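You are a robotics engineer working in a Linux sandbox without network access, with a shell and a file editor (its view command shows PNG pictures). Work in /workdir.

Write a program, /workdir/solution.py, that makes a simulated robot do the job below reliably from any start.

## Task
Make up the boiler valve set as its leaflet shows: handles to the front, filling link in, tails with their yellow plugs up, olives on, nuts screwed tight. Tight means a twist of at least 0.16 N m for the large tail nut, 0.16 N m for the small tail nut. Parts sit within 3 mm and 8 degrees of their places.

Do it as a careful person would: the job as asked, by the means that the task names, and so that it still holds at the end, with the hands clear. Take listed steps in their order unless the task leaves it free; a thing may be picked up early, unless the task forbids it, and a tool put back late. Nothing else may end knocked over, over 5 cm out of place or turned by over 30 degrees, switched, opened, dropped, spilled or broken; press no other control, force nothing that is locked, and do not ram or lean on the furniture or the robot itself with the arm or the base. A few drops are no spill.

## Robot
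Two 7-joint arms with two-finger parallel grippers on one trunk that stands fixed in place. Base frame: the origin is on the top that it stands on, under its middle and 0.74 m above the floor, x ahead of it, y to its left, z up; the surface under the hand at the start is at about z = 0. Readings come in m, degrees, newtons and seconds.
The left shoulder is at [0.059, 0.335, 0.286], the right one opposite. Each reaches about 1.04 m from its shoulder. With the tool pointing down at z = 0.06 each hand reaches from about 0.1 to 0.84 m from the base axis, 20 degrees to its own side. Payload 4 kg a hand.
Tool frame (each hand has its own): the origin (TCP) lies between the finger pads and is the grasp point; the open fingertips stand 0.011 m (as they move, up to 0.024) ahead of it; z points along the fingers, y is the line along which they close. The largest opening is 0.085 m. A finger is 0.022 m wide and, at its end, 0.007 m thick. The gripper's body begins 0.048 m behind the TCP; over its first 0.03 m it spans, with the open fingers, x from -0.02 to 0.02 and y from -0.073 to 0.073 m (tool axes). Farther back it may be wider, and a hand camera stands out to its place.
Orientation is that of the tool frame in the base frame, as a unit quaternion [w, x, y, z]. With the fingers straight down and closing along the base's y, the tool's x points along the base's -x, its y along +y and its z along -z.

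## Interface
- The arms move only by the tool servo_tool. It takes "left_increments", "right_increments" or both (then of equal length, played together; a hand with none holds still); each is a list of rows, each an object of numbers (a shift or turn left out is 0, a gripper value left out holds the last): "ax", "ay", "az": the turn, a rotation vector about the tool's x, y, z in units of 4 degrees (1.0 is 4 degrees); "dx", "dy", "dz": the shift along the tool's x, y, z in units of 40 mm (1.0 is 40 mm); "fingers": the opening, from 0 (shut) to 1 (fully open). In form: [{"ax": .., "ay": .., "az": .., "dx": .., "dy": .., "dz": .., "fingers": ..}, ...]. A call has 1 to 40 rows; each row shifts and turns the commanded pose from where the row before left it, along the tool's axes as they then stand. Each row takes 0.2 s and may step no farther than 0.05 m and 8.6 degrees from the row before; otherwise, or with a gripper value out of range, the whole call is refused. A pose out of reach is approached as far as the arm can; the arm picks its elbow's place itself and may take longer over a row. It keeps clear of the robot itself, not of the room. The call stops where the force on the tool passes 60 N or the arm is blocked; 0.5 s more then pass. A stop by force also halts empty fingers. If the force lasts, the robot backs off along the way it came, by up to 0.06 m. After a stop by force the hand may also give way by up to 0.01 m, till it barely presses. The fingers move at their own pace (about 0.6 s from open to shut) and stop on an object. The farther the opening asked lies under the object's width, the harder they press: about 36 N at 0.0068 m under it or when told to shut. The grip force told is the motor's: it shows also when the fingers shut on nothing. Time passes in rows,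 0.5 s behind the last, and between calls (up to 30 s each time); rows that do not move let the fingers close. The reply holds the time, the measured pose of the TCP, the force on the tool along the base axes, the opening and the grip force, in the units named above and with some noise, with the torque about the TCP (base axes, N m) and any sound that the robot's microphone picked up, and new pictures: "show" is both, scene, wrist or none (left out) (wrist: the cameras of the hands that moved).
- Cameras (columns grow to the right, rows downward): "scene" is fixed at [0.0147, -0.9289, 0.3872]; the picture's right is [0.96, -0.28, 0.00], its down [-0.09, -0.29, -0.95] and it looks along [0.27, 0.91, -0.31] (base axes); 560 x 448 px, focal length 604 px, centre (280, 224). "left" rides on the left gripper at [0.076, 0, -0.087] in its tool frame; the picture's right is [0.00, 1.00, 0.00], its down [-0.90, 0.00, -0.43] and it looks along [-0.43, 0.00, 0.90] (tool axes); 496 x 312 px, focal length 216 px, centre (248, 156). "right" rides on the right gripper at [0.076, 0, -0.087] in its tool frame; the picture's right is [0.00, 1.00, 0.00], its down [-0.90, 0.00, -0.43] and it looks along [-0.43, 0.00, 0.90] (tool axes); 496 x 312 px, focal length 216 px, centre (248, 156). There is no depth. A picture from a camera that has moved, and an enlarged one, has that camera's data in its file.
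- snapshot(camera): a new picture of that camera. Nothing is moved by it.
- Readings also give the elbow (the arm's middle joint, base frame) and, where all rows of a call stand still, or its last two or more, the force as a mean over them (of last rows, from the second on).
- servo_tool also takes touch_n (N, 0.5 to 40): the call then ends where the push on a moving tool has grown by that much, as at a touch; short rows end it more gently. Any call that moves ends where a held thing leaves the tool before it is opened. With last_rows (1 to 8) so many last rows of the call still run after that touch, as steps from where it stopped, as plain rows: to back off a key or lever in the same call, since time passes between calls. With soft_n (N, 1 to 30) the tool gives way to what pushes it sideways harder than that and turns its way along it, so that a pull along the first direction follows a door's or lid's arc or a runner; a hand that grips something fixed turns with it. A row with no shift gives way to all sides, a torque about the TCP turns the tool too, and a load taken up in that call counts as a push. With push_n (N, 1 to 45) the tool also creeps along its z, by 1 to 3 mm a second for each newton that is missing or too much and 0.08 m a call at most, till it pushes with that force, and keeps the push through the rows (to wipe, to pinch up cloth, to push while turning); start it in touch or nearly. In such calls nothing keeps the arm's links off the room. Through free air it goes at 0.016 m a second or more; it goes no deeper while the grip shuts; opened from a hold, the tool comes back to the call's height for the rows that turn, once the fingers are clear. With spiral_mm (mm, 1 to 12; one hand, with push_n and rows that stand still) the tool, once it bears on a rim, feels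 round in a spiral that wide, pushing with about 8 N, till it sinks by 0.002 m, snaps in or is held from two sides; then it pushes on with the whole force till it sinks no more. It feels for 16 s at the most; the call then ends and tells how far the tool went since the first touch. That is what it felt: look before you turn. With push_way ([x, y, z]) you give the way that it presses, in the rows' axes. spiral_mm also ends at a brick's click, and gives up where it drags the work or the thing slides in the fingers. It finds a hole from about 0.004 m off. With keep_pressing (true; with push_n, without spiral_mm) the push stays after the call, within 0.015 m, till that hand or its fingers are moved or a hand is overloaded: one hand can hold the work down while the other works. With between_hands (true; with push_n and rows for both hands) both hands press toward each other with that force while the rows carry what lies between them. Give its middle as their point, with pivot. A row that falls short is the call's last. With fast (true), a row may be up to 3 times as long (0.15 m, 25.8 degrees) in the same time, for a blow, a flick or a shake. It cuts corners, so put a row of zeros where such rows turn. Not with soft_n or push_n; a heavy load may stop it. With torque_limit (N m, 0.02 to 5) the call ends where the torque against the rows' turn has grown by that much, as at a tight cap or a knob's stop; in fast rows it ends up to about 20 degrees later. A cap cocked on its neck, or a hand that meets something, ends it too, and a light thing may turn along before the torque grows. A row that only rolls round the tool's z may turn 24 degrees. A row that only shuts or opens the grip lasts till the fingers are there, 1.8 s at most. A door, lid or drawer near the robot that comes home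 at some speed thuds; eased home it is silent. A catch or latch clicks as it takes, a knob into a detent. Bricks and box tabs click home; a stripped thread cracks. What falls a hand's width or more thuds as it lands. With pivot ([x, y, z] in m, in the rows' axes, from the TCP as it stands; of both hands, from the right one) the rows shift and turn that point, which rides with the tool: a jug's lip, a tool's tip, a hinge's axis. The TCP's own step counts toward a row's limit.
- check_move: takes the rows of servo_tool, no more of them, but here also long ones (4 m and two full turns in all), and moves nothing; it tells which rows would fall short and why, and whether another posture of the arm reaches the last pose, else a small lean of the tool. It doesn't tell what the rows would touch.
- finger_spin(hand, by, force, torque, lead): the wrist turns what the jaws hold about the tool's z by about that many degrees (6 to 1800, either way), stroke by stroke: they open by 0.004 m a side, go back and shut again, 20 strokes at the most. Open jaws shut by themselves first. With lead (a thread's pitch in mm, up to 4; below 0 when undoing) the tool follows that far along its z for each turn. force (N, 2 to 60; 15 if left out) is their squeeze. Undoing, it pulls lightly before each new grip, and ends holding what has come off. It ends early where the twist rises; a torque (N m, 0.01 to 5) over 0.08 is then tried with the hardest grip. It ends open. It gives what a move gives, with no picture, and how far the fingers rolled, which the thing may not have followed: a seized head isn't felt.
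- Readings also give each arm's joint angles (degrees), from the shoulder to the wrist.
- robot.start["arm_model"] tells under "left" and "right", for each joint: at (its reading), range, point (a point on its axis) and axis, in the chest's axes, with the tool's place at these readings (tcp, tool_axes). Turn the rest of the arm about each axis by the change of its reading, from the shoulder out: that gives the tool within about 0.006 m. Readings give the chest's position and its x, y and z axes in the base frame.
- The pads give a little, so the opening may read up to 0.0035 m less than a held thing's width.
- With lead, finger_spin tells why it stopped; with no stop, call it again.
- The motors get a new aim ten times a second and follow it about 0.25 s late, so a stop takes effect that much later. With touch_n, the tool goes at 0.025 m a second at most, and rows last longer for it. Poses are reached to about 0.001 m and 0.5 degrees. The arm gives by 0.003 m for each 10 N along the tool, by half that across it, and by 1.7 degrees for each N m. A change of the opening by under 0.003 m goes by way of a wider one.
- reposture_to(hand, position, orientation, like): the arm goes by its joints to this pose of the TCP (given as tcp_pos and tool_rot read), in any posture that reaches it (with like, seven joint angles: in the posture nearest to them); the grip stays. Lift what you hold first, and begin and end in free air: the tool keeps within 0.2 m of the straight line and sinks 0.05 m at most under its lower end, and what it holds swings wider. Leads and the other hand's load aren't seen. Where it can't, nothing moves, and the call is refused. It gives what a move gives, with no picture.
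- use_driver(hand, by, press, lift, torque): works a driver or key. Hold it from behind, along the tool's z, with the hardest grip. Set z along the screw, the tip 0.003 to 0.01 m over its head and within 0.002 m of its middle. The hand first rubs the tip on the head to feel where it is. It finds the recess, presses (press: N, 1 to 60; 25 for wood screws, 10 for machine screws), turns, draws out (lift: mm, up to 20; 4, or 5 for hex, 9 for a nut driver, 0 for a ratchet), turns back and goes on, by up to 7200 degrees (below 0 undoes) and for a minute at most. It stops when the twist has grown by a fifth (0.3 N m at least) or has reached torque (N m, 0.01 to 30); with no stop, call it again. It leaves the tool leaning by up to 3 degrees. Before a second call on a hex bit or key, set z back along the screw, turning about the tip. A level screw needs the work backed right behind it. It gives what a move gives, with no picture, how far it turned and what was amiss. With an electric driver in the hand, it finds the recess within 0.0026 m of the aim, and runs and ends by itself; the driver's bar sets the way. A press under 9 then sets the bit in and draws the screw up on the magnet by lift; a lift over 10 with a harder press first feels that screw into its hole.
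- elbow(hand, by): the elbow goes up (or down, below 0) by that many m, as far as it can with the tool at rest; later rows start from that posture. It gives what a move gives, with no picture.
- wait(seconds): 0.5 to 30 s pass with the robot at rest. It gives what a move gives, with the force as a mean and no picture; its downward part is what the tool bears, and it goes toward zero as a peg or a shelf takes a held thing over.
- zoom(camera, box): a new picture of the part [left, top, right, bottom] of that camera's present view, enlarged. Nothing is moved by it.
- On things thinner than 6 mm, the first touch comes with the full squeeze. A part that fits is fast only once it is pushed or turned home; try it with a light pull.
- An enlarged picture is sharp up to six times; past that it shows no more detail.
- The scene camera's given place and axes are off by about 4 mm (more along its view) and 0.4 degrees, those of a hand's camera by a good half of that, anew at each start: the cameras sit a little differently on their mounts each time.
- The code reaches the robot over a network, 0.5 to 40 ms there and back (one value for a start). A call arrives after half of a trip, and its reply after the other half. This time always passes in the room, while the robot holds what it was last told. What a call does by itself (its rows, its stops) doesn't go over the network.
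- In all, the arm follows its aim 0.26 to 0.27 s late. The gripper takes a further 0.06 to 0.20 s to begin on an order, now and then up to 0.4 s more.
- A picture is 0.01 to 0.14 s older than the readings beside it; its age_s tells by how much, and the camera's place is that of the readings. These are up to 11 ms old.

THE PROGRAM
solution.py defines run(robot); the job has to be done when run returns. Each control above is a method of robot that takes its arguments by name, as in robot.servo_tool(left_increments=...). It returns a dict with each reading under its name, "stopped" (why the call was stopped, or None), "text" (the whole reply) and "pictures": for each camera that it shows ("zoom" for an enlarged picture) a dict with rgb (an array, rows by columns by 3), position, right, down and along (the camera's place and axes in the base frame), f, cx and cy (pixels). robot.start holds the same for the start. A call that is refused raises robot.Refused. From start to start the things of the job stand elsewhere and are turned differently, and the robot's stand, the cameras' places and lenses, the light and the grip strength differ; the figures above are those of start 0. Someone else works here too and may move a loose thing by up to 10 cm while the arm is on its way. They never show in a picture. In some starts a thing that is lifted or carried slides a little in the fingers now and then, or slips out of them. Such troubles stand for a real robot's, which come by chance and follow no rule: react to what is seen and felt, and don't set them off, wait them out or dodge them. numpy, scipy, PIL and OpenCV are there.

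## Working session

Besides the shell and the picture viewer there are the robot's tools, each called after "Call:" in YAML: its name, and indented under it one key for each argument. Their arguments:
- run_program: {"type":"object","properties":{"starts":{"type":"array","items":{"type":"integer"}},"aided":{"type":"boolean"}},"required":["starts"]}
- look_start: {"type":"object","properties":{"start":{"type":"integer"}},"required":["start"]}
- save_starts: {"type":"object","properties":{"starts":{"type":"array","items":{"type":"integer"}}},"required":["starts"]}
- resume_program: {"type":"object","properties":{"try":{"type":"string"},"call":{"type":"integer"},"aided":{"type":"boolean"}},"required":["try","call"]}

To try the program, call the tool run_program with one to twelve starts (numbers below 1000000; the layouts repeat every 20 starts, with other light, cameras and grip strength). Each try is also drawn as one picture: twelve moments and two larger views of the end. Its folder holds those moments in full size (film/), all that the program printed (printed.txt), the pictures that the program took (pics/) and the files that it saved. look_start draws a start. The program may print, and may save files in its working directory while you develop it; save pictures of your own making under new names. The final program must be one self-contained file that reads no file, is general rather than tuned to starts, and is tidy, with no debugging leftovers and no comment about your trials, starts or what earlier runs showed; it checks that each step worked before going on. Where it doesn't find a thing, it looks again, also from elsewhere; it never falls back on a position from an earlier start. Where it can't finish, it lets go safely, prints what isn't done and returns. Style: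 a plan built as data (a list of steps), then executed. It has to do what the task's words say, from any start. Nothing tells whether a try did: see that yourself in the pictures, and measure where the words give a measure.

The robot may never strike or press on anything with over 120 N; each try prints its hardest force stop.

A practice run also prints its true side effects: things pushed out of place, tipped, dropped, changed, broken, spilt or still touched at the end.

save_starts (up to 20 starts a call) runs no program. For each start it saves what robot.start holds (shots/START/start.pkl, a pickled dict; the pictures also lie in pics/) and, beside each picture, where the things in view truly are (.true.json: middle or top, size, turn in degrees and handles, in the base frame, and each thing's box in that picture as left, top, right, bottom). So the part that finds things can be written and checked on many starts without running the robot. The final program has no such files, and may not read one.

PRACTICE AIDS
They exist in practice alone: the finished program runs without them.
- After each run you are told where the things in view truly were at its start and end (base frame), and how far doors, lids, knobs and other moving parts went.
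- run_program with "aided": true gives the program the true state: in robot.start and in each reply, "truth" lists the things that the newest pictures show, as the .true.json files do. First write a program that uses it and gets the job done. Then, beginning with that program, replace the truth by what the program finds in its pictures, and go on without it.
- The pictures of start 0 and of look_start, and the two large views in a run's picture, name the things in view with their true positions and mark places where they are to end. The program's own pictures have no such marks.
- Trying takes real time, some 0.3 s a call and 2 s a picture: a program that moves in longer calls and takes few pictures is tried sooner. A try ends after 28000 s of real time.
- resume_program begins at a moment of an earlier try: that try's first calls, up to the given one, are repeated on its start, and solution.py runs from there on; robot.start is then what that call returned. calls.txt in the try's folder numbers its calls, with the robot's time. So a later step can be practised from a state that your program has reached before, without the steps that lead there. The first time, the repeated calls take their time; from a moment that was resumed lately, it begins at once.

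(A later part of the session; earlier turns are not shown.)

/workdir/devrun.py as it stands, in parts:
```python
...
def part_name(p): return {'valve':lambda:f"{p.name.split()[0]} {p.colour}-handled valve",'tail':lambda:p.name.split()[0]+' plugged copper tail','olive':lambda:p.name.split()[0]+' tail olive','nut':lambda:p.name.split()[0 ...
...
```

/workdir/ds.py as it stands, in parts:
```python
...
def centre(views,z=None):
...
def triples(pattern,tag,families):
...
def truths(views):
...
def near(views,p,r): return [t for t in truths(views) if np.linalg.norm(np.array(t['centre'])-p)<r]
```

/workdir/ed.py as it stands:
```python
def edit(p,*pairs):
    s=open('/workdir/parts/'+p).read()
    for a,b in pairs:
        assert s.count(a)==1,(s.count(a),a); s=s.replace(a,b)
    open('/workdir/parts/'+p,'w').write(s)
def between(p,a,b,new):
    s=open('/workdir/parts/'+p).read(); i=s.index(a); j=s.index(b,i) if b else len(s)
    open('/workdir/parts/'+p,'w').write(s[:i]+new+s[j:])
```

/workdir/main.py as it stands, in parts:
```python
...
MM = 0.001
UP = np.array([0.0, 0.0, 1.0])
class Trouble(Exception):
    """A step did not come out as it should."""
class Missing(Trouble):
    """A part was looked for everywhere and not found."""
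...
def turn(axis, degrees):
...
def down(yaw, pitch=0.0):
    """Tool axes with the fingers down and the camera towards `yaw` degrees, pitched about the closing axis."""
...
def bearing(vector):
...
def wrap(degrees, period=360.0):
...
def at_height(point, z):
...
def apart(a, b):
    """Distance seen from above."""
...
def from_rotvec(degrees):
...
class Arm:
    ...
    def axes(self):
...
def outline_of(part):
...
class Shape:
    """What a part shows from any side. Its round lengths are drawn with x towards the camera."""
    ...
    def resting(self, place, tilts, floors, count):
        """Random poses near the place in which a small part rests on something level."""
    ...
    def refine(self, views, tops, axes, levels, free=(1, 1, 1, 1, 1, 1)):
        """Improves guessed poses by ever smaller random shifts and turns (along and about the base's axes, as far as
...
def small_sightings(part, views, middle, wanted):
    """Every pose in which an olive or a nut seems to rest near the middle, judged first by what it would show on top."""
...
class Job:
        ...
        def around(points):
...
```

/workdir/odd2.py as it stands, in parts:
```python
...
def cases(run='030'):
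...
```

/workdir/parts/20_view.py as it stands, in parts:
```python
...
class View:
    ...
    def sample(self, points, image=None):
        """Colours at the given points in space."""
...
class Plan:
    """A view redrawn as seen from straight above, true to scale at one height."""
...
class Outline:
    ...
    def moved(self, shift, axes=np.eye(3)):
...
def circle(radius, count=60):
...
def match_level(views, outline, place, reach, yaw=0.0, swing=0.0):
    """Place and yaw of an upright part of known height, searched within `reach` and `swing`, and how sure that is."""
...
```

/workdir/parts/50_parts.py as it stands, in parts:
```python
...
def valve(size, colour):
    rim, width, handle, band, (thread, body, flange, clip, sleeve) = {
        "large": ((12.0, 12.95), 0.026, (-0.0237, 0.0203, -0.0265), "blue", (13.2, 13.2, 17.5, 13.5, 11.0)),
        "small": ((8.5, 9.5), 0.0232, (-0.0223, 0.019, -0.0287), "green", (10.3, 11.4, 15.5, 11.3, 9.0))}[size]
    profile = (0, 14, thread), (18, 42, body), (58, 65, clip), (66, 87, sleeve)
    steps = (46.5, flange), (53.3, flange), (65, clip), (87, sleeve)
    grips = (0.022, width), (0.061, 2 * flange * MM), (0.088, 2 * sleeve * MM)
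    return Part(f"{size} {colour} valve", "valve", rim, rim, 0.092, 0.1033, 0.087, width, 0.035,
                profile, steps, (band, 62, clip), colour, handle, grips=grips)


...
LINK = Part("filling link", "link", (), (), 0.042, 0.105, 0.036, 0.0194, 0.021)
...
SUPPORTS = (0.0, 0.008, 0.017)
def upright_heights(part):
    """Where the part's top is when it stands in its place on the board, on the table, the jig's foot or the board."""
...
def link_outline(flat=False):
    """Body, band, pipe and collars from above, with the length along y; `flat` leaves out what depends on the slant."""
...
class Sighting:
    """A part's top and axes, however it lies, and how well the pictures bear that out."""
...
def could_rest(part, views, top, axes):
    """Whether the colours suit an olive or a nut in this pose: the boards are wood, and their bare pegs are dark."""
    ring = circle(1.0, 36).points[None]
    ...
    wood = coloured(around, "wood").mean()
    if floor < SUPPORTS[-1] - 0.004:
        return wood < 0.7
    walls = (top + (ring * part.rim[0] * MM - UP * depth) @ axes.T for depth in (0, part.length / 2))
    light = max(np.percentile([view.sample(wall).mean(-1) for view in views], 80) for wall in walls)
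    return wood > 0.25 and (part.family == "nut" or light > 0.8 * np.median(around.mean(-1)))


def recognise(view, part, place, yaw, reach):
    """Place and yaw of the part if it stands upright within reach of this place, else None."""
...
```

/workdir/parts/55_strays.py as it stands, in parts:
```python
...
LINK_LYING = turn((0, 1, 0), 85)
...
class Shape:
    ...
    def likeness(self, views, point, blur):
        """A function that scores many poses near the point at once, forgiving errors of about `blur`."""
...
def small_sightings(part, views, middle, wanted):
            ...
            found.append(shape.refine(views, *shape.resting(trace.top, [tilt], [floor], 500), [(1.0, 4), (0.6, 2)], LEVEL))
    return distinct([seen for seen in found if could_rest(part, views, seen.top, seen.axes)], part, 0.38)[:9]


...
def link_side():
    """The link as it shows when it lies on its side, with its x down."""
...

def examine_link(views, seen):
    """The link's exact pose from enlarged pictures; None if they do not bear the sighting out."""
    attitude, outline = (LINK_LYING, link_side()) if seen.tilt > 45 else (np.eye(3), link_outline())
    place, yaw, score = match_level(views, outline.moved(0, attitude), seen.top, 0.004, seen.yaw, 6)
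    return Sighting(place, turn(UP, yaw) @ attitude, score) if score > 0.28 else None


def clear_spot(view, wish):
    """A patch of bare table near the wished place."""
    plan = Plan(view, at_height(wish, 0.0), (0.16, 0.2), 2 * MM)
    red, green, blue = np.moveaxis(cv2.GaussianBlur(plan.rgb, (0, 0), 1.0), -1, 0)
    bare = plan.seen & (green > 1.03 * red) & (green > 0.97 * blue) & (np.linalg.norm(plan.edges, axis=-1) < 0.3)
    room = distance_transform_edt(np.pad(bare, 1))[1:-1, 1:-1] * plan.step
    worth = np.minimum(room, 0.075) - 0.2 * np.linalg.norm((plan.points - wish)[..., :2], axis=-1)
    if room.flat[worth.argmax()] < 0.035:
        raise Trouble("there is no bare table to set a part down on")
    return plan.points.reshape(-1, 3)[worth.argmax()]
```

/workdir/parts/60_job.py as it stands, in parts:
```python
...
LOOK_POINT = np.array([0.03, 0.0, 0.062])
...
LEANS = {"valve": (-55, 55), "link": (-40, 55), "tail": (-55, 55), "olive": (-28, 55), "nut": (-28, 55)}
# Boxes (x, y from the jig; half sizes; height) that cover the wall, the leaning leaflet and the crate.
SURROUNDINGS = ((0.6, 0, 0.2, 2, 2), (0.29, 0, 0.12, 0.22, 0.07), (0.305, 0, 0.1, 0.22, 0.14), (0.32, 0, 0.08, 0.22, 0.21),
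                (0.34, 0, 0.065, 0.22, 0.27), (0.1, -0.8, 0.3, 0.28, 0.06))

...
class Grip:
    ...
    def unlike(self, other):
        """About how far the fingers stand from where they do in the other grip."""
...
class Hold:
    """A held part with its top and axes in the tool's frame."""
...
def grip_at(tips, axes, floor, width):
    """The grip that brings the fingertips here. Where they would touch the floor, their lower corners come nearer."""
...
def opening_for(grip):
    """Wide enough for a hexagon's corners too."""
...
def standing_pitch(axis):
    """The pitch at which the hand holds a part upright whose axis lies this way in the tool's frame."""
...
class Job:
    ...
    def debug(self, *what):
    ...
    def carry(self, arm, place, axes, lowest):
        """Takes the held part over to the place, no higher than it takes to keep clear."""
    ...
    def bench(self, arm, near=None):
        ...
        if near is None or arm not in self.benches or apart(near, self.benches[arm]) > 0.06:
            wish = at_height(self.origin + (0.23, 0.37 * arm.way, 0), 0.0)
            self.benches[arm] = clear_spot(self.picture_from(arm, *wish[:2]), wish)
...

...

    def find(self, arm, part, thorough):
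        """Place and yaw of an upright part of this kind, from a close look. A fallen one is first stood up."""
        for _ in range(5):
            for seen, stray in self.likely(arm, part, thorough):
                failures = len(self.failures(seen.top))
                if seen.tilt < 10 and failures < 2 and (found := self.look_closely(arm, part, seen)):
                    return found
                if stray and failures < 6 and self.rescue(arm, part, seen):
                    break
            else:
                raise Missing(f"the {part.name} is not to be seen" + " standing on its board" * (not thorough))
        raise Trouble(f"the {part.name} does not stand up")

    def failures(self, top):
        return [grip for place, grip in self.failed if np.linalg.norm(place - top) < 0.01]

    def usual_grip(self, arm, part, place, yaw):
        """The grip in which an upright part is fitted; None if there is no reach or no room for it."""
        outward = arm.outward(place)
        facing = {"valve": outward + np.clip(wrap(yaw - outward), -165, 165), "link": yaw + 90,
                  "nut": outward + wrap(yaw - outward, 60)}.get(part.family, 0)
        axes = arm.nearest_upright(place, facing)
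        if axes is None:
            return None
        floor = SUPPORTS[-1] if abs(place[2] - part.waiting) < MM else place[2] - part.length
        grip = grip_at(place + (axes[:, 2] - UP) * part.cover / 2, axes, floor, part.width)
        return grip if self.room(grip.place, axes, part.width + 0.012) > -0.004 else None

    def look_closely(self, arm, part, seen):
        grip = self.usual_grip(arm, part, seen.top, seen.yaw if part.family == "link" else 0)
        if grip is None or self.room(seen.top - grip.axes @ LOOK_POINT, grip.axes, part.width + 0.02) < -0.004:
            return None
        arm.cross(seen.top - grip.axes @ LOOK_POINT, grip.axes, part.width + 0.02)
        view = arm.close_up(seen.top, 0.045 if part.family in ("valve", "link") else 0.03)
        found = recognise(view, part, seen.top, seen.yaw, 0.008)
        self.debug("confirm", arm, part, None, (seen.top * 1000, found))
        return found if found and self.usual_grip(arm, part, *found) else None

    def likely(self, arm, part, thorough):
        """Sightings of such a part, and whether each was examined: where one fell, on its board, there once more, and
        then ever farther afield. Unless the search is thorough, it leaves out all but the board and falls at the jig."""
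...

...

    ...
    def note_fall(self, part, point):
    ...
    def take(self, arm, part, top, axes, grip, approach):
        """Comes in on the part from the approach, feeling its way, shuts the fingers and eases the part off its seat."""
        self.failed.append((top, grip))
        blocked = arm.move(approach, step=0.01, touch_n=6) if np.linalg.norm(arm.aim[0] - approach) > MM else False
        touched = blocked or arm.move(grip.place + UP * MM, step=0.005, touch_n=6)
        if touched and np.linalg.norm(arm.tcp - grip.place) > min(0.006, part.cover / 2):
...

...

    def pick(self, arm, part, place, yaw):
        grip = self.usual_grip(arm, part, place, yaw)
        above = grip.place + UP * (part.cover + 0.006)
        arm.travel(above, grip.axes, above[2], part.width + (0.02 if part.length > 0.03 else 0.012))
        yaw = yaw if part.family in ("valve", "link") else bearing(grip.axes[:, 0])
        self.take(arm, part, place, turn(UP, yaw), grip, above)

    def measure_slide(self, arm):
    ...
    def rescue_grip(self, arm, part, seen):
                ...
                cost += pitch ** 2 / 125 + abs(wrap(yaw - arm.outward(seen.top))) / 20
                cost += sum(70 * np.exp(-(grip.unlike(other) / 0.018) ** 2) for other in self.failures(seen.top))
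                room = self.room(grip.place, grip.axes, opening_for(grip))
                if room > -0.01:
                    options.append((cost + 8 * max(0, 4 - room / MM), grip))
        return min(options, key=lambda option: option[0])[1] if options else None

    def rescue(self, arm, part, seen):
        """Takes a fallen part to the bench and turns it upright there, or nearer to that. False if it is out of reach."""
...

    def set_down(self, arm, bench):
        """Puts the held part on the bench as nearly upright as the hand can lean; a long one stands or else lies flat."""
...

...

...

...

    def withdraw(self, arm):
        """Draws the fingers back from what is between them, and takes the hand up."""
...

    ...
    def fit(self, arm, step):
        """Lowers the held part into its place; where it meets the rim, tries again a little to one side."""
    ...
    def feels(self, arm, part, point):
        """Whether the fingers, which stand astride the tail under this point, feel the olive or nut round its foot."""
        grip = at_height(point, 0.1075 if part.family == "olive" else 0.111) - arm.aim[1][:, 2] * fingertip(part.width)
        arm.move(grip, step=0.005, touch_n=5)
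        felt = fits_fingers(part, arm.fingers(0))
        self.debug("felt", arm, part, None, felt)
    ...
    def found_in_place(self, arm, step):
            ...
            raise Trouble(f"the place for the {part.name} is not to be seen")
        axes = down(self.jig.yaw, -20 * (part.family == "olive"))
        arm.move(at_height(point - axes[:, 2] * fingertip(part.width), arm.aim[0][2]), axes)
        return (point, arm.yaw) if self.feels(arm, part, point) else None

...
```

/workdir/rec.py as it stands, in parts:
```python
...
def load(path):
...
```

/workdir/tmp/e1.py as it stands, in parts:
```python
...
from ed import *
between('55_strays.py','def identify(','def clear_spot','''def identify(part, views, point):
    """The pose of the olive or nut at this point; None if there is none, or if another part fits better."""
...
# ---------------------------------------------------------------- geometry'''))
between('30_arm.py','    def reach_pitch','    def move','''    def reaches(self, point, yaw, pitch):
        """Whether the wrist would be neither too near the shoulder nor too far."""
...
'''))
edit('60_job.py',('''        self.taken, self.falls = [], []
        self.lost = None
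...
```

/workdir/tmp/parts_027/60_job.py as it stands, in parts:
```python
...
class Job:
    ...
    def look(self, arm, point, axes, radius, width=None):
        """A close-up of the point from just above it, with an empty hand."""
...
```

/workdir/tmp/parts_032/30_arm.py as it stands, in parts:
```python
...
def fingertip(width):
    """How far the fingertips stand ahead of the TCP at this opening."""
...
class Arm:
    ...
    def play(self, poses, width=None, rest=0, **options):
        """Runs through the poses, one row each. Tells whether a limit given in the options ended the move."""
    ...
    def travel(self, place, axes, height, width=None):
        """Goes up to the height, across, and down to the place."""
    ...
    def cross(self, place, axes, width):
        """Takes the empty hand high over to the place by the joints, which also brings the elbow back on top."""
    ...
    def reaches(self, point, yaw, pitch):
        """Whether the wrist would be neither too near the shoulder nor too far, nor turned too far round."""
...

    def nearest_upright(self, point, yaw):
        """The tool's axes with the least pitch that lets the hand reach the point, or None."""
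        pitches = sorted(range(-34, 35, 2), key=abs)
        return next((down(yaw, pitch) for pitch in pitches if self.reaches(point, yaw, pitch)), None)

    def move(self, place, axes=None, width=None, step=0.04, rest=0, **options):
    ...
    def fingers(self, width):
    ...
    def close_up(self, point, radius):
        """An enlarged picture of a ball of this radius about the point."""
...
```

```bash
cd /workdir && cat > t20.py <<'EOF'
from ds import *
from odd2 import cases
def feats(part,views,top,axes):
    ring=circle(1.0,36).points[None]; around=np.median([v.sample(at_height(top,0.017)+ring*(part.width/2+0.008)).mean(-1) for v in views])
    out=[]
    for r,dd in ((np.mean(part.rim),0),(part.rim[1],0),(part.rim[0],0.0035),(np.mean(part.rim),0.0035)):
        S=np.array([v.sample(top+(ring*r*MM-UP*dd)@axes.T) for v in views])
        out+=[np.percentile(S.mean(-1),80)/around,np.percentile(S[...,0]-S[...,2],80)/around]
    return out
rows=[];seen=set()
def label(views,part,p):
    T=near(views,p,0.012); me=[t for t in T if t['name']==part_name(part)]
    return 1 if me else -1 if T else 0
for d,n,part,fs,l in triples('runs/03[12]_*','confirm',['olive']):
    v=load(fs[-1]); m=re.search(r'\(array\(\[([^\]]*)\]',l); p=np.array([float(x) for x in m.group(1).split(',')])/1000
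    lab=label([v],part,p); key=(d,part.name,lab,tuple(np.round(p[:2]/0.02)))
    if key in seen or lab<0 or p[0]>0.27 and lab==0: continue
    seen.add(key)
    place,_,score=match_level([v],outline_of(part),p,0.008)
    if score>0.45: rows.append((0,lab,*feats(part,[v],place,np.eye(3))))
def one(d,part,views,p):
    lab=label(views,part,p); key=(d,'e',part.name,lab,tuple(np.round(p[:2]/0.02)))
    if key in seen or lab<0: return
    seen.add(key); shape=Shape(part)
    a=shape.refine(views,*shape.resting(p,[0],shape.floors,1500),[(1,10),(0.6,4),(0.35,2)],LEVEL)
    b=shape.refine(views,*shape.resting(p,range(90),shape.floors,6000),[(1.2,30),(0.8,10),(0.5,3),(0.35,2)])
    for k,s in ((1,a),(2,b)):
        if s.score>0.47 and s.top[2]>0.02 and (k==1 or s.tilt>15):
            rows.append((k,lab,*feats(part,views,s.top,s.axes)))
            if k==2: print(d,part.name,lab,round(s.tilt),round(a.score,2),round(s.score,2),np.array(rows[-1][2:]))
for d,n,part,fs,l in triples('runs/03[12]_*','examined',['olive']):
    views=[load(f) for f in fs]; one(d,part,views,centre(views))
for d,t,p,wide,close in cases():
    if p.family=='olive': one(d,p,close,np.array(t['centre']))
R=np.array(rows)
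for k in (0,1):
  for m in (1,0):
    X=R[(R[:,0]==k)&(R[:,1]==m)][:,2:]; print(k,m,len(X)); print(np.percentile(X,[0,10,50] if m else [50,80,100],axis=0))
EOF
OMP_NUM_THREADS=1 python3 t20.py
```

```text
031_start50 small olive 1 19 0.77 0.86 [1.42 0.64 1.12 0.71 0.85 0.79 0.71 0.79]
031_start50 small olive 0 34 0.57 0.66 [0.52 0.39 0.8  0.47 0.46 0.24 0.45 0.25]
start18 large olive 1 47 0.55 0.78 [0.67 0.64 0.72 0.69 0.62 0.78 0.6  0.8 ]
_start6 large olive 1 88 0.25 0.53 [0.87 0.48 0.89 0.47 0.79 0.61 0.77 0.67]
0 1 49
[[0.98 0.08 1.   0.29 0.56 0.7  0.53 0.73]
 [1.68 0.62 1.12 0.7  0.6  0.82 0.67 0.84]
 [2.08 0.86 1.41 0.88 0.72 0.91 0.72 0.91]]
0 0 9
[[0.86 0.48 0.98 0.56 0.49 0.15 0.49 0.19]
 [1.01 0.64 1.06 0.71 0.51 0.16 0.51 0.22]
 [1.06 0.66 1.11 0.73 0.56 0.18 0.57 0.26]]
1 1 22
[[1.3  0.17 1.19 0.31 0.71 0.39 0.74 0.47]
 [1.5  0.21 1.4  0.4  0.88 0.44 0.8  0.62]
 [1.62 0.34 1.53 0.52 1.36 0.58 1.46 0.7 ]]
1 0 19
[[0.47 0.21 0.71 0.4  0.61 0.15 0.6  0.22]
 [0.68 0.3  0.83 0.47 0.68 0.19 0.66 0.26]
 [1.63 0.6  1.63 0.6  1.61 0.51 1.62 0.56]]
```

```bash
cd /workdir && python3 - <<'EOF'
from ed import *
edit('50_parts.py',('''    walls = (top + (ring * part.rim[0] * MM - UP * depth) @ axes.T for depth in (0, part.length / 2))
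    light = max(np.percentile([view.sample(wall).mean(-1) for view in views], 80) for wall in walls)
    return wood > 0.25 and (part.family == "nut" or light > 0.8 * np.median(around.mean(-1)))
''','''    wall = np.vstack([view.sample(top + (ring * np.mean(part.rim) * MM - UP * part.length / 2) @ axes.T) for view in views])
    return wood > 0.25 and np.percentile(wall[..., 0] - wall[..., 2], 80) > 0.35 * np.median(around.mean(-1))
'''))
EOF
python3 build.py; cat > t21.py <<'EOF'
from ds import *
from odd2 import cases
import sys,time
seen=set(); k=0; half=int(sys.argv[1])
def one(tag,part,views,p,T):
    global k
    me=[t for t in T if t['name']==part_name(part) and apart(t['centre'],p)<0.15 and -0.01<t['centre'][2]<0.06]
    key=(tag.split('#')[0],part.name,tuple(tuple(np.round(np.array(t['centre'])/0.02)) for t in me))
    if key in seen or not me: return
    seen.add(key); k+=1
    if k%2!=half: return
    t0=time.process_time(); F=small_sightings(part,views,p,lambda q:True)
    s=f'{tag} {part.name} n{len(F)} {time.process_time()-t0:.0f}s'
    for t in me:
        r=[i for i,f in enumerate(F) if apart(f.top-f.axes[:,2]*part.length/2,t['centre'])<0.007]
        s+=f" | z{t['centre'][2]*1000:.0f} t{t['tilt']} "+(f'rank{r[0]} {F[r[0]].score:.2f}' if r else f"MISS {t['centre']}")
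    print(s,flush=True)
for d,n,part,fs,l in triples('runs/03[12]_*','strays',['olive','nut']):
    views=[load(f) for f in fs]; m=re.search(r'\(array\(\[([^\]]*)\]',l); p=np.array([float(x) for x in m.group(1).split(',')])/1000
    one(f'{d[-2:]}#{n}',part,views,p,truths(views))
for d,t,p,wide,close in cases():
    if p.family!='link' and (p.family=='olive' or t['tilt']>10): one(d[-2:]+'#',p,wide[0],wide[1],[t])
EOF
export OMP_NUM_THREADS=1; (python3 t19.py 0 > tmp/o0.txt 2>&1 & python3 t19.py 1 > tmp/o1.txt 2>&1; wait); cat tmp/o0.txt tmp/o1.txt;  (python3 t21.py 0 > tmp/o0.txt 2>&1 & python3 t21.py 1 > tmp/o1.txt 2>&1; wait); cat tmp/o0.txt tmp/o1.txt
```

```text
43#1223 large nut | - | (array([ 370.25, -412.52,   35.5 ]), 0, 0.62)
44#1280 small olive | - | (array([269.23, -15.43,   8.8 ]), 90, 0.51)
t9# small olive | small olive z4 t0 | None
63 good of 66 118.152765378
55#1004 large olive | - | (array([ 213.62, -248.65,   17.44]), 88, 0.53)
66 good of 66 133.325909355
43#1025 large nut n6 7s | z26 t0 rank0 0.64
43#1148 small nut n2 6s | z26 t0 rank0 0.63
44#480 small olive n9 8s | z29 t0 rank1 0.79 | z29 t0 rank2 0.78
45#656 small olive n9 8s | z21 t180 rank2 0.68
45#852 large nut n4 7s | z26 t0 rank0 0.67 | z26 t0 rank1 0.66
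45#1027 small nut n2 10s | z26 t0 rank0 0.64
48#1050 small olive n6 8s | z29 t0 rank2 0.74 | z29 t0 rank0 0.77
48#1262 large olive n2 7s | z4 t0 rank0 0.50
55#1101 small olive n9 8s | z21 t0 rank2 0.69
57#963 small olive n2 7s | z4 t180 rank0 0.56
62#767 small olive n9 9s | z21 t180 rank0 0.74
62#1189 large olive n4 10s | z4 t0 rank0 0.68
t0# small olive n9 9s | z29 t0 rank3 0.75
t0# large olive n9 10s | z4 t180 rank7 0.59
15# small olive n9 10s | z21 t0 rank5 0.61
18# large olive n9 9s | z21 t180 rank2 0.66
18# small olive n9 9s | z29 t0 rank1 0.74
18# large nut n6 9s | z33 t90 rank1 0.60
t3# large olive n9 9s | z21 t180 rank5 0.62
t6# large olive n9 9s | z30 t90 rank7 0.50
t6# small olive n9 9s | z4 t180 rank2 0.56
t6# large nut n6 10s | z26 t180 rank1 0.61
t6# small nut n4 12s | z28 t168 rank1 0.51
41#525 large olive n4 10s | z12 t0 MISS [0.313, -0.163, 0.012]
43#1086 small nut n3 7s | z26 t0 rank0 0.65 | z26 t0 rank1 0.64
44#418 large olive n9 8s | z28 t0 rank1 0.80 | z29 t0 rank0 0.82
44#546 small olive n9 8s | z29 t0 rank2 0.79
45#767 large olive n6 9s | z28 t0 rank0 0.80
45#910 small nut n2 7s | z26 t0 rank0 0.69
45#1082 large nut n1 9s | z26 t0 rank0 0.66
48#1102 large olive n9 9s | z28 t0 rank0 0.71
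50#516 small olive n9 8s | z30 t20 rank1 0.75
57#813 small olive n9 11s | z12 t180 rank2 0.67
62#720 small olive n9 10s | z21 t180 rank6 0.65
62#1032 large olive n3 10s | z4 t0 rank0 0.62
t0# large olive n9 10s | z21 t180 rank5 0.70
t0# small olive n9 9s | z21 t180 rank4 0.52
15# large olive n9 9s | z21 t180 rank3 0.65
15# small olive n9 9s | z21 t180 rank2 0.62
18# small olive n9 9s | z29 t0 rank0 0.75
18# large olive n9 9s | z28 t45 rank1 0.66
18# small nut n7 8s | z29 t90 rank2 0.53
t3# small olive n9 8s | z21 t0 rank5 0.54
t6# small olive n9 9s | z21 t0 rank0 0.60
t6# large olive n9 9s | z4 t0 MISS [0.178, -0.408, 0.004]
t6# small nut n4 12s | z26 t180 rank0 0.56
t9# small olive n9 8s | z21 t180 rank2 0.67
```

```bash
cd /workdir && python3 - <<'EOF'
from ed import *
edit('55_strays.py',('part, 0.38)[:9]','part, 0.38)[:12]'))
between('55_strays.py','def examine_link',None,'''def examine_link(views, seen):
    """The link's exact pose from enlarged pictures; None if they do not bear the sighting out."""
    attitude, outline, heights = ((LINK_LYING, link_side(), [floor + 0.0095 for floor in SUPPORTS]) if seen.tilt > 45 else
                                  (np.eye(3), link_outline(), upright_heights(LINK)))
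    fits = (match_level(views, outline.moved(0, attitude), at_height(seen.top, z), 0.005, seen.yaw, 6) for z in heights)
    place, yaw, score = max(fits, key=lambda fit: fit[2])
    return Sighting(place, turn(UP, yaw) @ attitude, score) if score > 0.28 else None


def clear_spot(view, wish):
    """The barest patch of table near the wished place, and no nearer to the wall."""
    plan = Plan(view, at_height(wish, 0.0), (0.16, 0.2), 2 * MM)
    red, green, blue = np.moveaxis(cv2.GaussianBlur(plan.rgb, (0, 0), 1.0), -1, 0)
    bare = plan.seen & (green > red) & (green > 0.97 * blue) & (np.linalg.norm(plan.edges, axis=-1) < 0.3)
    room = distance_transform_edt(np.pad(bare, 1))[1:-1, 1:-1] * plan.step
    offsets = (plan.points - wish)[..., :2]
    worth = np.minimum(room, 0.06) - 0.25 * np.linalg.norm(offsets, axis=-1) - 0.5 * np.maximum(offsets[..., 0] - 0.01, 0)
    return plan.points.reshape(-1, 3)[worth.argmax()]
''')
edit('50_parts.py',('0.092, 0.1033, 0.087, width, 0.035,','0.092, 0.1033, 0.087, width, 0.041,'))
edit('30_arm.py',('''    def nearest_upright(self, point, yaw):
        """The tool's axes with the least pitch that lets the hand reach the point, or None."""
        pitches = sorted(range(-34, 35, 2), key=abs)
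        return next((down(yaw, pitch) for pitch in pitches if self.reaches(point, yaw, pitch)), None)
''','''    def least_pitch(self, point, yaw, most):
        """The least pitch that lets the hand reach the point, or None."""
        return next((pitch for pitch in sorted(range(-most, most + 1, 2), key=abs) if self.reaches(point, yaw, pitch)), None)
'''))
edit('60_job.py',
('''SURROUNDINGS = ((0.6, 0, 0.2, 2, 2), (0.29, 0, 0.12, 0.22, 0.07), (0.305, 0, 0.1, 0.22, 0.14), (0.32, 0, 0.08, 0.22, 0.21),
                (0.34, 0, 0.065, 0.22, 0.27), (0.1, -0.8, 0.3, 0.28, 0.06))''',
'''SURROUNDINGS = ((0.6, 0, 0.2, 2, 2), (0.29, -0.04, 0.12, 0.25, 0.07), (0.305, -0.04, 0.1, 0.25, 0.14),
                (0.32, -0.04, 0.08, 0.25, 0.21), (0.34, -0.04, 0.065, 0.25, 0.27), (0.1, -0.8, 0.3, 0.28, 0.055))'''),
('''            wish = at_height(self.origin + (0.23, 0.37 * arm.way, 0), 0.0)''','''            wish = at_height(self.origin + (0.22, 0.375 * arm.way - 0.02, 0), 0.0)'''),
('''                cost += sum(70 * np.exp(-(grip.unlike(other) / 0.018) ** 2) for other in self.failures(seen.top))
                room = self.room(grip.place, grip.axes, opening_for(grip))
                if room > -0.01:
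                    options.append((cost + 8 * max(0, 4 - room / MM), grip))
        return min(options, key=lambda option: option[0])[1] if options else None
''','''                room = self.room(grip.place, grip.axes, opening_for(grip))
                if room > -0.02:
                    options.append((cost + 8 * max(0, 4 - room / MM), grip))
        return self.best_grip(options, seen.top)
'''),
('''            self.failed.append((top, grip))
            raise Trouble(f"the fingers did not close on the {part.name}")''','''            self.failed.append((top, grip))
            self.note_fall(part, top)
            raise Trouble(f"the fingers did not close on the {part.name}")'''),
('''    def pick(self, arm, part, place, yaw):
        grip = self.usual_grip(arm, part, place, yaw)
        above = grip.place + UP * (part.cover + 0.006)
        arm.travel(above, grip.axes, above[2], part.width + (0.02 if part.length > 0.03 else 0.012))
        yaw = yaw if part.family in ("valve", "link") else bearing(grip.axes[:, 0])
        self.take(arm, part, place, turn(UP, yaw), grip, above)
''','''    def pick(self, arm, part, place, yaw, grip):
        above = grip.place + UP * (part.cover + 0.006)
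        opening = part.width + (0.02 if part.length > 0.03 else 0.012)
        if apart(arm.aim[0], above) > 0.06:
            arm.cross(above + UP * 0.04, grip.axes, opening)
        arm.travel(above, grip.axes, above[2], opening)
        yaw = yaw if part.family == "valve" else bearing(grip.axes[:, 0]) - 90 * (part is LINK)
        self.take(arm, part, place, turn(UP, yaw), grip, above)
'''),
('''        grip = at_height(point, 0.1075 if part.family == "olive" else 0.111) - arm.aim[1][:, 2] * fingertip(part.width)
        arm.move(grip, step=0.005, touch_n=5)
''','''        height, axes = (0.1055, down(self.jig.yaw, -28)) if part.family == "olive" else (0.111, down(self.jig.yaw))
        grip = at_height(point, height) - axes[:, 2] * fingertip(part.width)
        arm.travel(at_height(grip, max(arm.aim[0][2], 0.145)), axes, 0.145)
        arm.move(grip, step=0.005, touch_n=5)
'''),
('''        axes = down(self.jig.yaw, -20 * (part.family == "olive"))
        arm.move(at_height(point - axes[:, 2] * fingertip(part.width), arm.aim[0][2]), axes)
''',''),
('''"""Whether the fingers, which stand astride the tail under this point, feel the olive or nut round its foot."""''',
 '''"""Whether the fingers, going down astride the tail under this point, feel the olive or nut round its foot."""'''),
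)
between('60_job.py','    def find(self','    def likely(','''    def find(self, arm, part, thorough):
        """Place, yaw and grip of an upright part of this kind, from a close look. A fallen one is first stood up."""
        for _ in range(5):
            for seen, examined in self.likely(arm, part, thorough):
                failures = len(self.failures(seen.top))
                if seen.tilt < 10 and failures < (4 if examined else 2):
                    found = self.look_closely(arm, part, seen) or examined and (seen.top, seen.yaw)
                    if found and (grip := self.usual_grip(arm, part, *found)):
                        return *found, grip
                if examined and failures < 6 and self.rescue(arm, part, seen):
                    break
            else:
                raise Missing(f"the {part.name} is not to be seen" + " standing on its board" * (not thorough))
        raise Trouble(f"the {part.name} does not stand up")

    def failures(self, top):
        return [grip for place, grip in self.failed if np.linalg.norm(place - top) < 0.01]

    def best_grip(self, options, top):
        """Of grips with their costs, the cheapest that is unlike those that have failed at this place; or None."""
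        def cost(option):
            return option[0] + sum(70 * np.exp(-(option[1].unlike(other) / 0.018) ** 2) for other in self.failures(top))

        return min(options, key=cost)[1] if options else None

    def usual_grip(self, arm, part, place, yaw):
        """The best grip from above in which an upright part can be fitted; None if none has reach and room."""
        outward = arm.outward(place)
        first, step, wish = {"valve": (outward + np.clip(wrap(yaw - outward), -165, 165), 360, 0), "link": (yaw + 90, 180, 90),
                             "nut": (yaw, 60, outward)}.get(part.family, (0, 30, 0))
        floor = SUPPORTS[-1] if abs(place[2] - part.waiting) < MM else place[2] - part.length
        options = []
        for facing in first + np.arange(0, 360, step):
            pitch = arm.least_pitch(place, facing, 20 if part.family == "nut" else 34)
            if pitch is not None:
                axes = down(facing, pitch)
                grip = grip_at(place + (axes[:, 2] - UP) * part.cover / 2, axes, floor, part.width)
                if self.room(grip.place, axes, part.width + 0.012) > -0.004:
                    options.append((abs(wrap(facing - wish)) / 4 + abs(pitch) / 2, grip))
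        return self.best_grip(options, place)

    def look_closely(self, arm, part, seen):
        grip = self.usual_grip(arm, part, seen.top, seen.yaw if part is LINK else 0)
        if grip is None or self.room(seen.top - grip.axes @ LOOK_POINT, grip.axes, part.width + 0.02) < -0.004:
            return None
        arm.cross(seen.top - grip.axes @ LOOK_POINT, grip.axes, part.width + 0.02)
        view = arm.close_up(seen.top, 0.045 if part.family in ("valve", "link") else 0.03)
        found = recognise(view, part, seen.top, seen.yaw, 0.008)
        self.debug("confirm", arm, part, None, (seen.top * 1000, found))
        return found

''')
between('60_job.py','    def set_down(self','    def withdraw(','''    def pose_on(self, arm, bench):
        """The hand's pose that has the held part on the bench as nearly upright as the hand can lean; a long part
        stands or else lies flat. Tells also whether it stands."""
        part, axis = self.hold.part, self.hold.axes[:, 2]
        needed = standing_pitch(axis)
        pitch, yaws = np.clip(needed, *LEANS[part.family]), arm.yaw + np.arange(-180, 180, 10)
        if part.tall and abs(needed - pitch) > 4:
            pitch, yaws = needed - 90 * np.sign(needed), [90 * arm.way * np.sign(needed)]
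        upright = abs(down(0, pitch)[2] @ axis)
        middle = at_height(bench, upright * part.length / 2 + np.sqrt(max(0, 1 - upright ** 2)) * part.width / 2)

        def pose(yaw):
            return middle - down(yaw, pitch) @ (self.hold.place - axis * part.length / 2), down(yaw, pitch)

        def cost(yaw):
            cramped = max(0, 0.01 - self.room(*pose(yaw), arm.width + 0.02)) / MM
            return 1000 * (not arm.reaches(pose(yaw)[0], yaw, pitch)) + 20 * cramped + abs(wrap(yaw - arm.yaw))

        return *pose(min(yaws, key=cost)), upright > 0.9

    def measure_sag(self, arm):
        """Sees how far a long part that is held aslant has swung and slid in the fingers, and notes its new pose."""
        part, (tcp, tool) = self.hold.part, arm.pose()
        middle = tcp + tool @ (self.hold.place - self.hold.axes[:, 2] * part.length / 2)
        swings, slides = np.array(list(product(np.arange(-45, 46, 1.5), np.arange(-4, 18)))).T
        turns, pivot = from_rotvec(swings[:, None] * (0, 1, 0)), np.array([0, 0, fingertip(part.width) - 0.008])
        axes = turns @ self.hold.axes
        places = pivot + turns @ (self.hold.place - pivot) - slides[:, None] * MM * axes[:, :, 2]
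        scores = Shape(part).likeness([arm.close_up(middle, 0.06)], middle, 0.7 * MM)(tcp + places @ tool.T, tool @ axes)
        best = np.argmax(scores - 0.002 * np.abs(swings))
        self.debug("sag", arm, part, self.hold, (swings[best], slides[best], round(scores[best], 2)))
        self.hold = Hold(part, places[best], axes[best])

    def set_down(self, arm, bench):
        part = self.hold.part
        rest, axes, stands = self.pose_on(arm, bench)
        self.carry(arm, rest + UP * (0.05 if part.handle and not stands else 0.025), axes, part.waiting + part.length + 0.03)
        if part.tall and stands and standing_pitch(self.hold.axes[:, 2]) < -15:
            self.measure_sag(arm)
            rest, axes, _ = self.pose_on(arm, bench)
            arm.move(rest + UP * 0.025, axes)
        self.debug("lower", arm, part, self.hold)
        arm.move(rest - UP * 0.008, step=0.003, touch_n=3)
        self.debug("set down", arm, part, self.hold, (round(standing_pitch(self.hold.axes[:, 2])), round(bearing(axes[:, 0])), (arm.tcp - rest) * 1000))
        self.hold = None
        self.note_fall(part, bench)
        width = arm.width
        arm.play([], width + 0.004, rest=3)
        arm.fingers(width + 0.02)
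        self.withdraw(arm)

''')
EOF
python3 build.py; cat t16.py
```

```text
"""offline: are all nominal grips, looks and carries within reach and room in every layout?"""
from exp import *
from devrun import part_name
import glob,re,types
jigs={}
for f in sorted(glob.glob('runs/0[23]*_start*/dbg.txt')):
    n=int(re.search(r'start(\d+)',f).group(1))%20; s=open(f).read()
    P=[re.search(k+r' valve target.*?array\(\[([^]]*)\]',s) for k in('large red','large blue')]
    if all(P):
        a,b=[np.array(eval(m.group(1)))/1000 for m in P]; jigs[n]=Jig((a+b)/2,bearing(a-b)-90)
print(len(jigs),np.round([j.yaw for j in jigs.values()],1))
for n,jig in sorted(jigs.items()):
    st=pickle.load(open(f'shots/{n}/start.pkl','rb')); job=Job(types.SimpleNamespace(start=st)); job.jig=jig; job.origin=jig.middle
    T=[t for f in glob.glob(f'shots/{n}/pics/*.true.json') for t in json.load(open(f))['things']]
    out=[]
    for step in PLAN:
        p=step.part; arm=job.left if p.family=='valve' else job.right; worst=(1,0,0)
        for t in T:
            if t['name']!=part_name(p): continue
            top=np.r_[t['centre'][:2],p.waiting]; yaw=t['yaw']+90
            if p.family=='valve': top=top+heading(yaw)*(0.0045 if p.colour=='red' else -0.008)
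            g=job.usual_grip(arm,p,top,yaw); g0=job.usual_grip(arm,p,top,yaw if p is LINK else 0)
            if g is None or g0 is None: print('NONE',n,p.name,top); continue
            r=min(job.room(g.place,g.axes,p.width+0.012),job.room(top-g0.axes@LOOK_POINT,g0.axes,p.width+0.02))
            job.hold=Hold(p,g.axes.T@(top-g.place),g.axes.T@turn(UP,yaw if p.family in('valve','link') else bearing(g.axes[:,0])))
            clear=0.14 if p.tall else max(0.115,*(h for h,_ in job.tops))+0.012
            y=jig.yaw+90*(p.family=='nut'); place,axes=job.pose_over(at_height(job.target(step)[0]-heading(y)*0.04,clear),0,y)
            path=arm.line(place,axes,0.015,start=(at_height(g.place,place[2]),g.axes)); c=min(job.room(*q,p.width) for q in path); job.hold=None
            worst=min(worst,(r,c,np.degrees(np.arcsin(g.axes[2,0]))))
            if c<-MM: print('raise',n,p.name,round(c*1000,1))
        out.append(worst)
        if p.tall: job.tops[step.station]=(p.fitted,None)
    o=np.array(out); print(n,'room %.0f'%(o[:,0].min()*1000),PLAN[o[:,0].argmin()],'pitch',o[:,2].min().round(),o[:,2].max().round())
```

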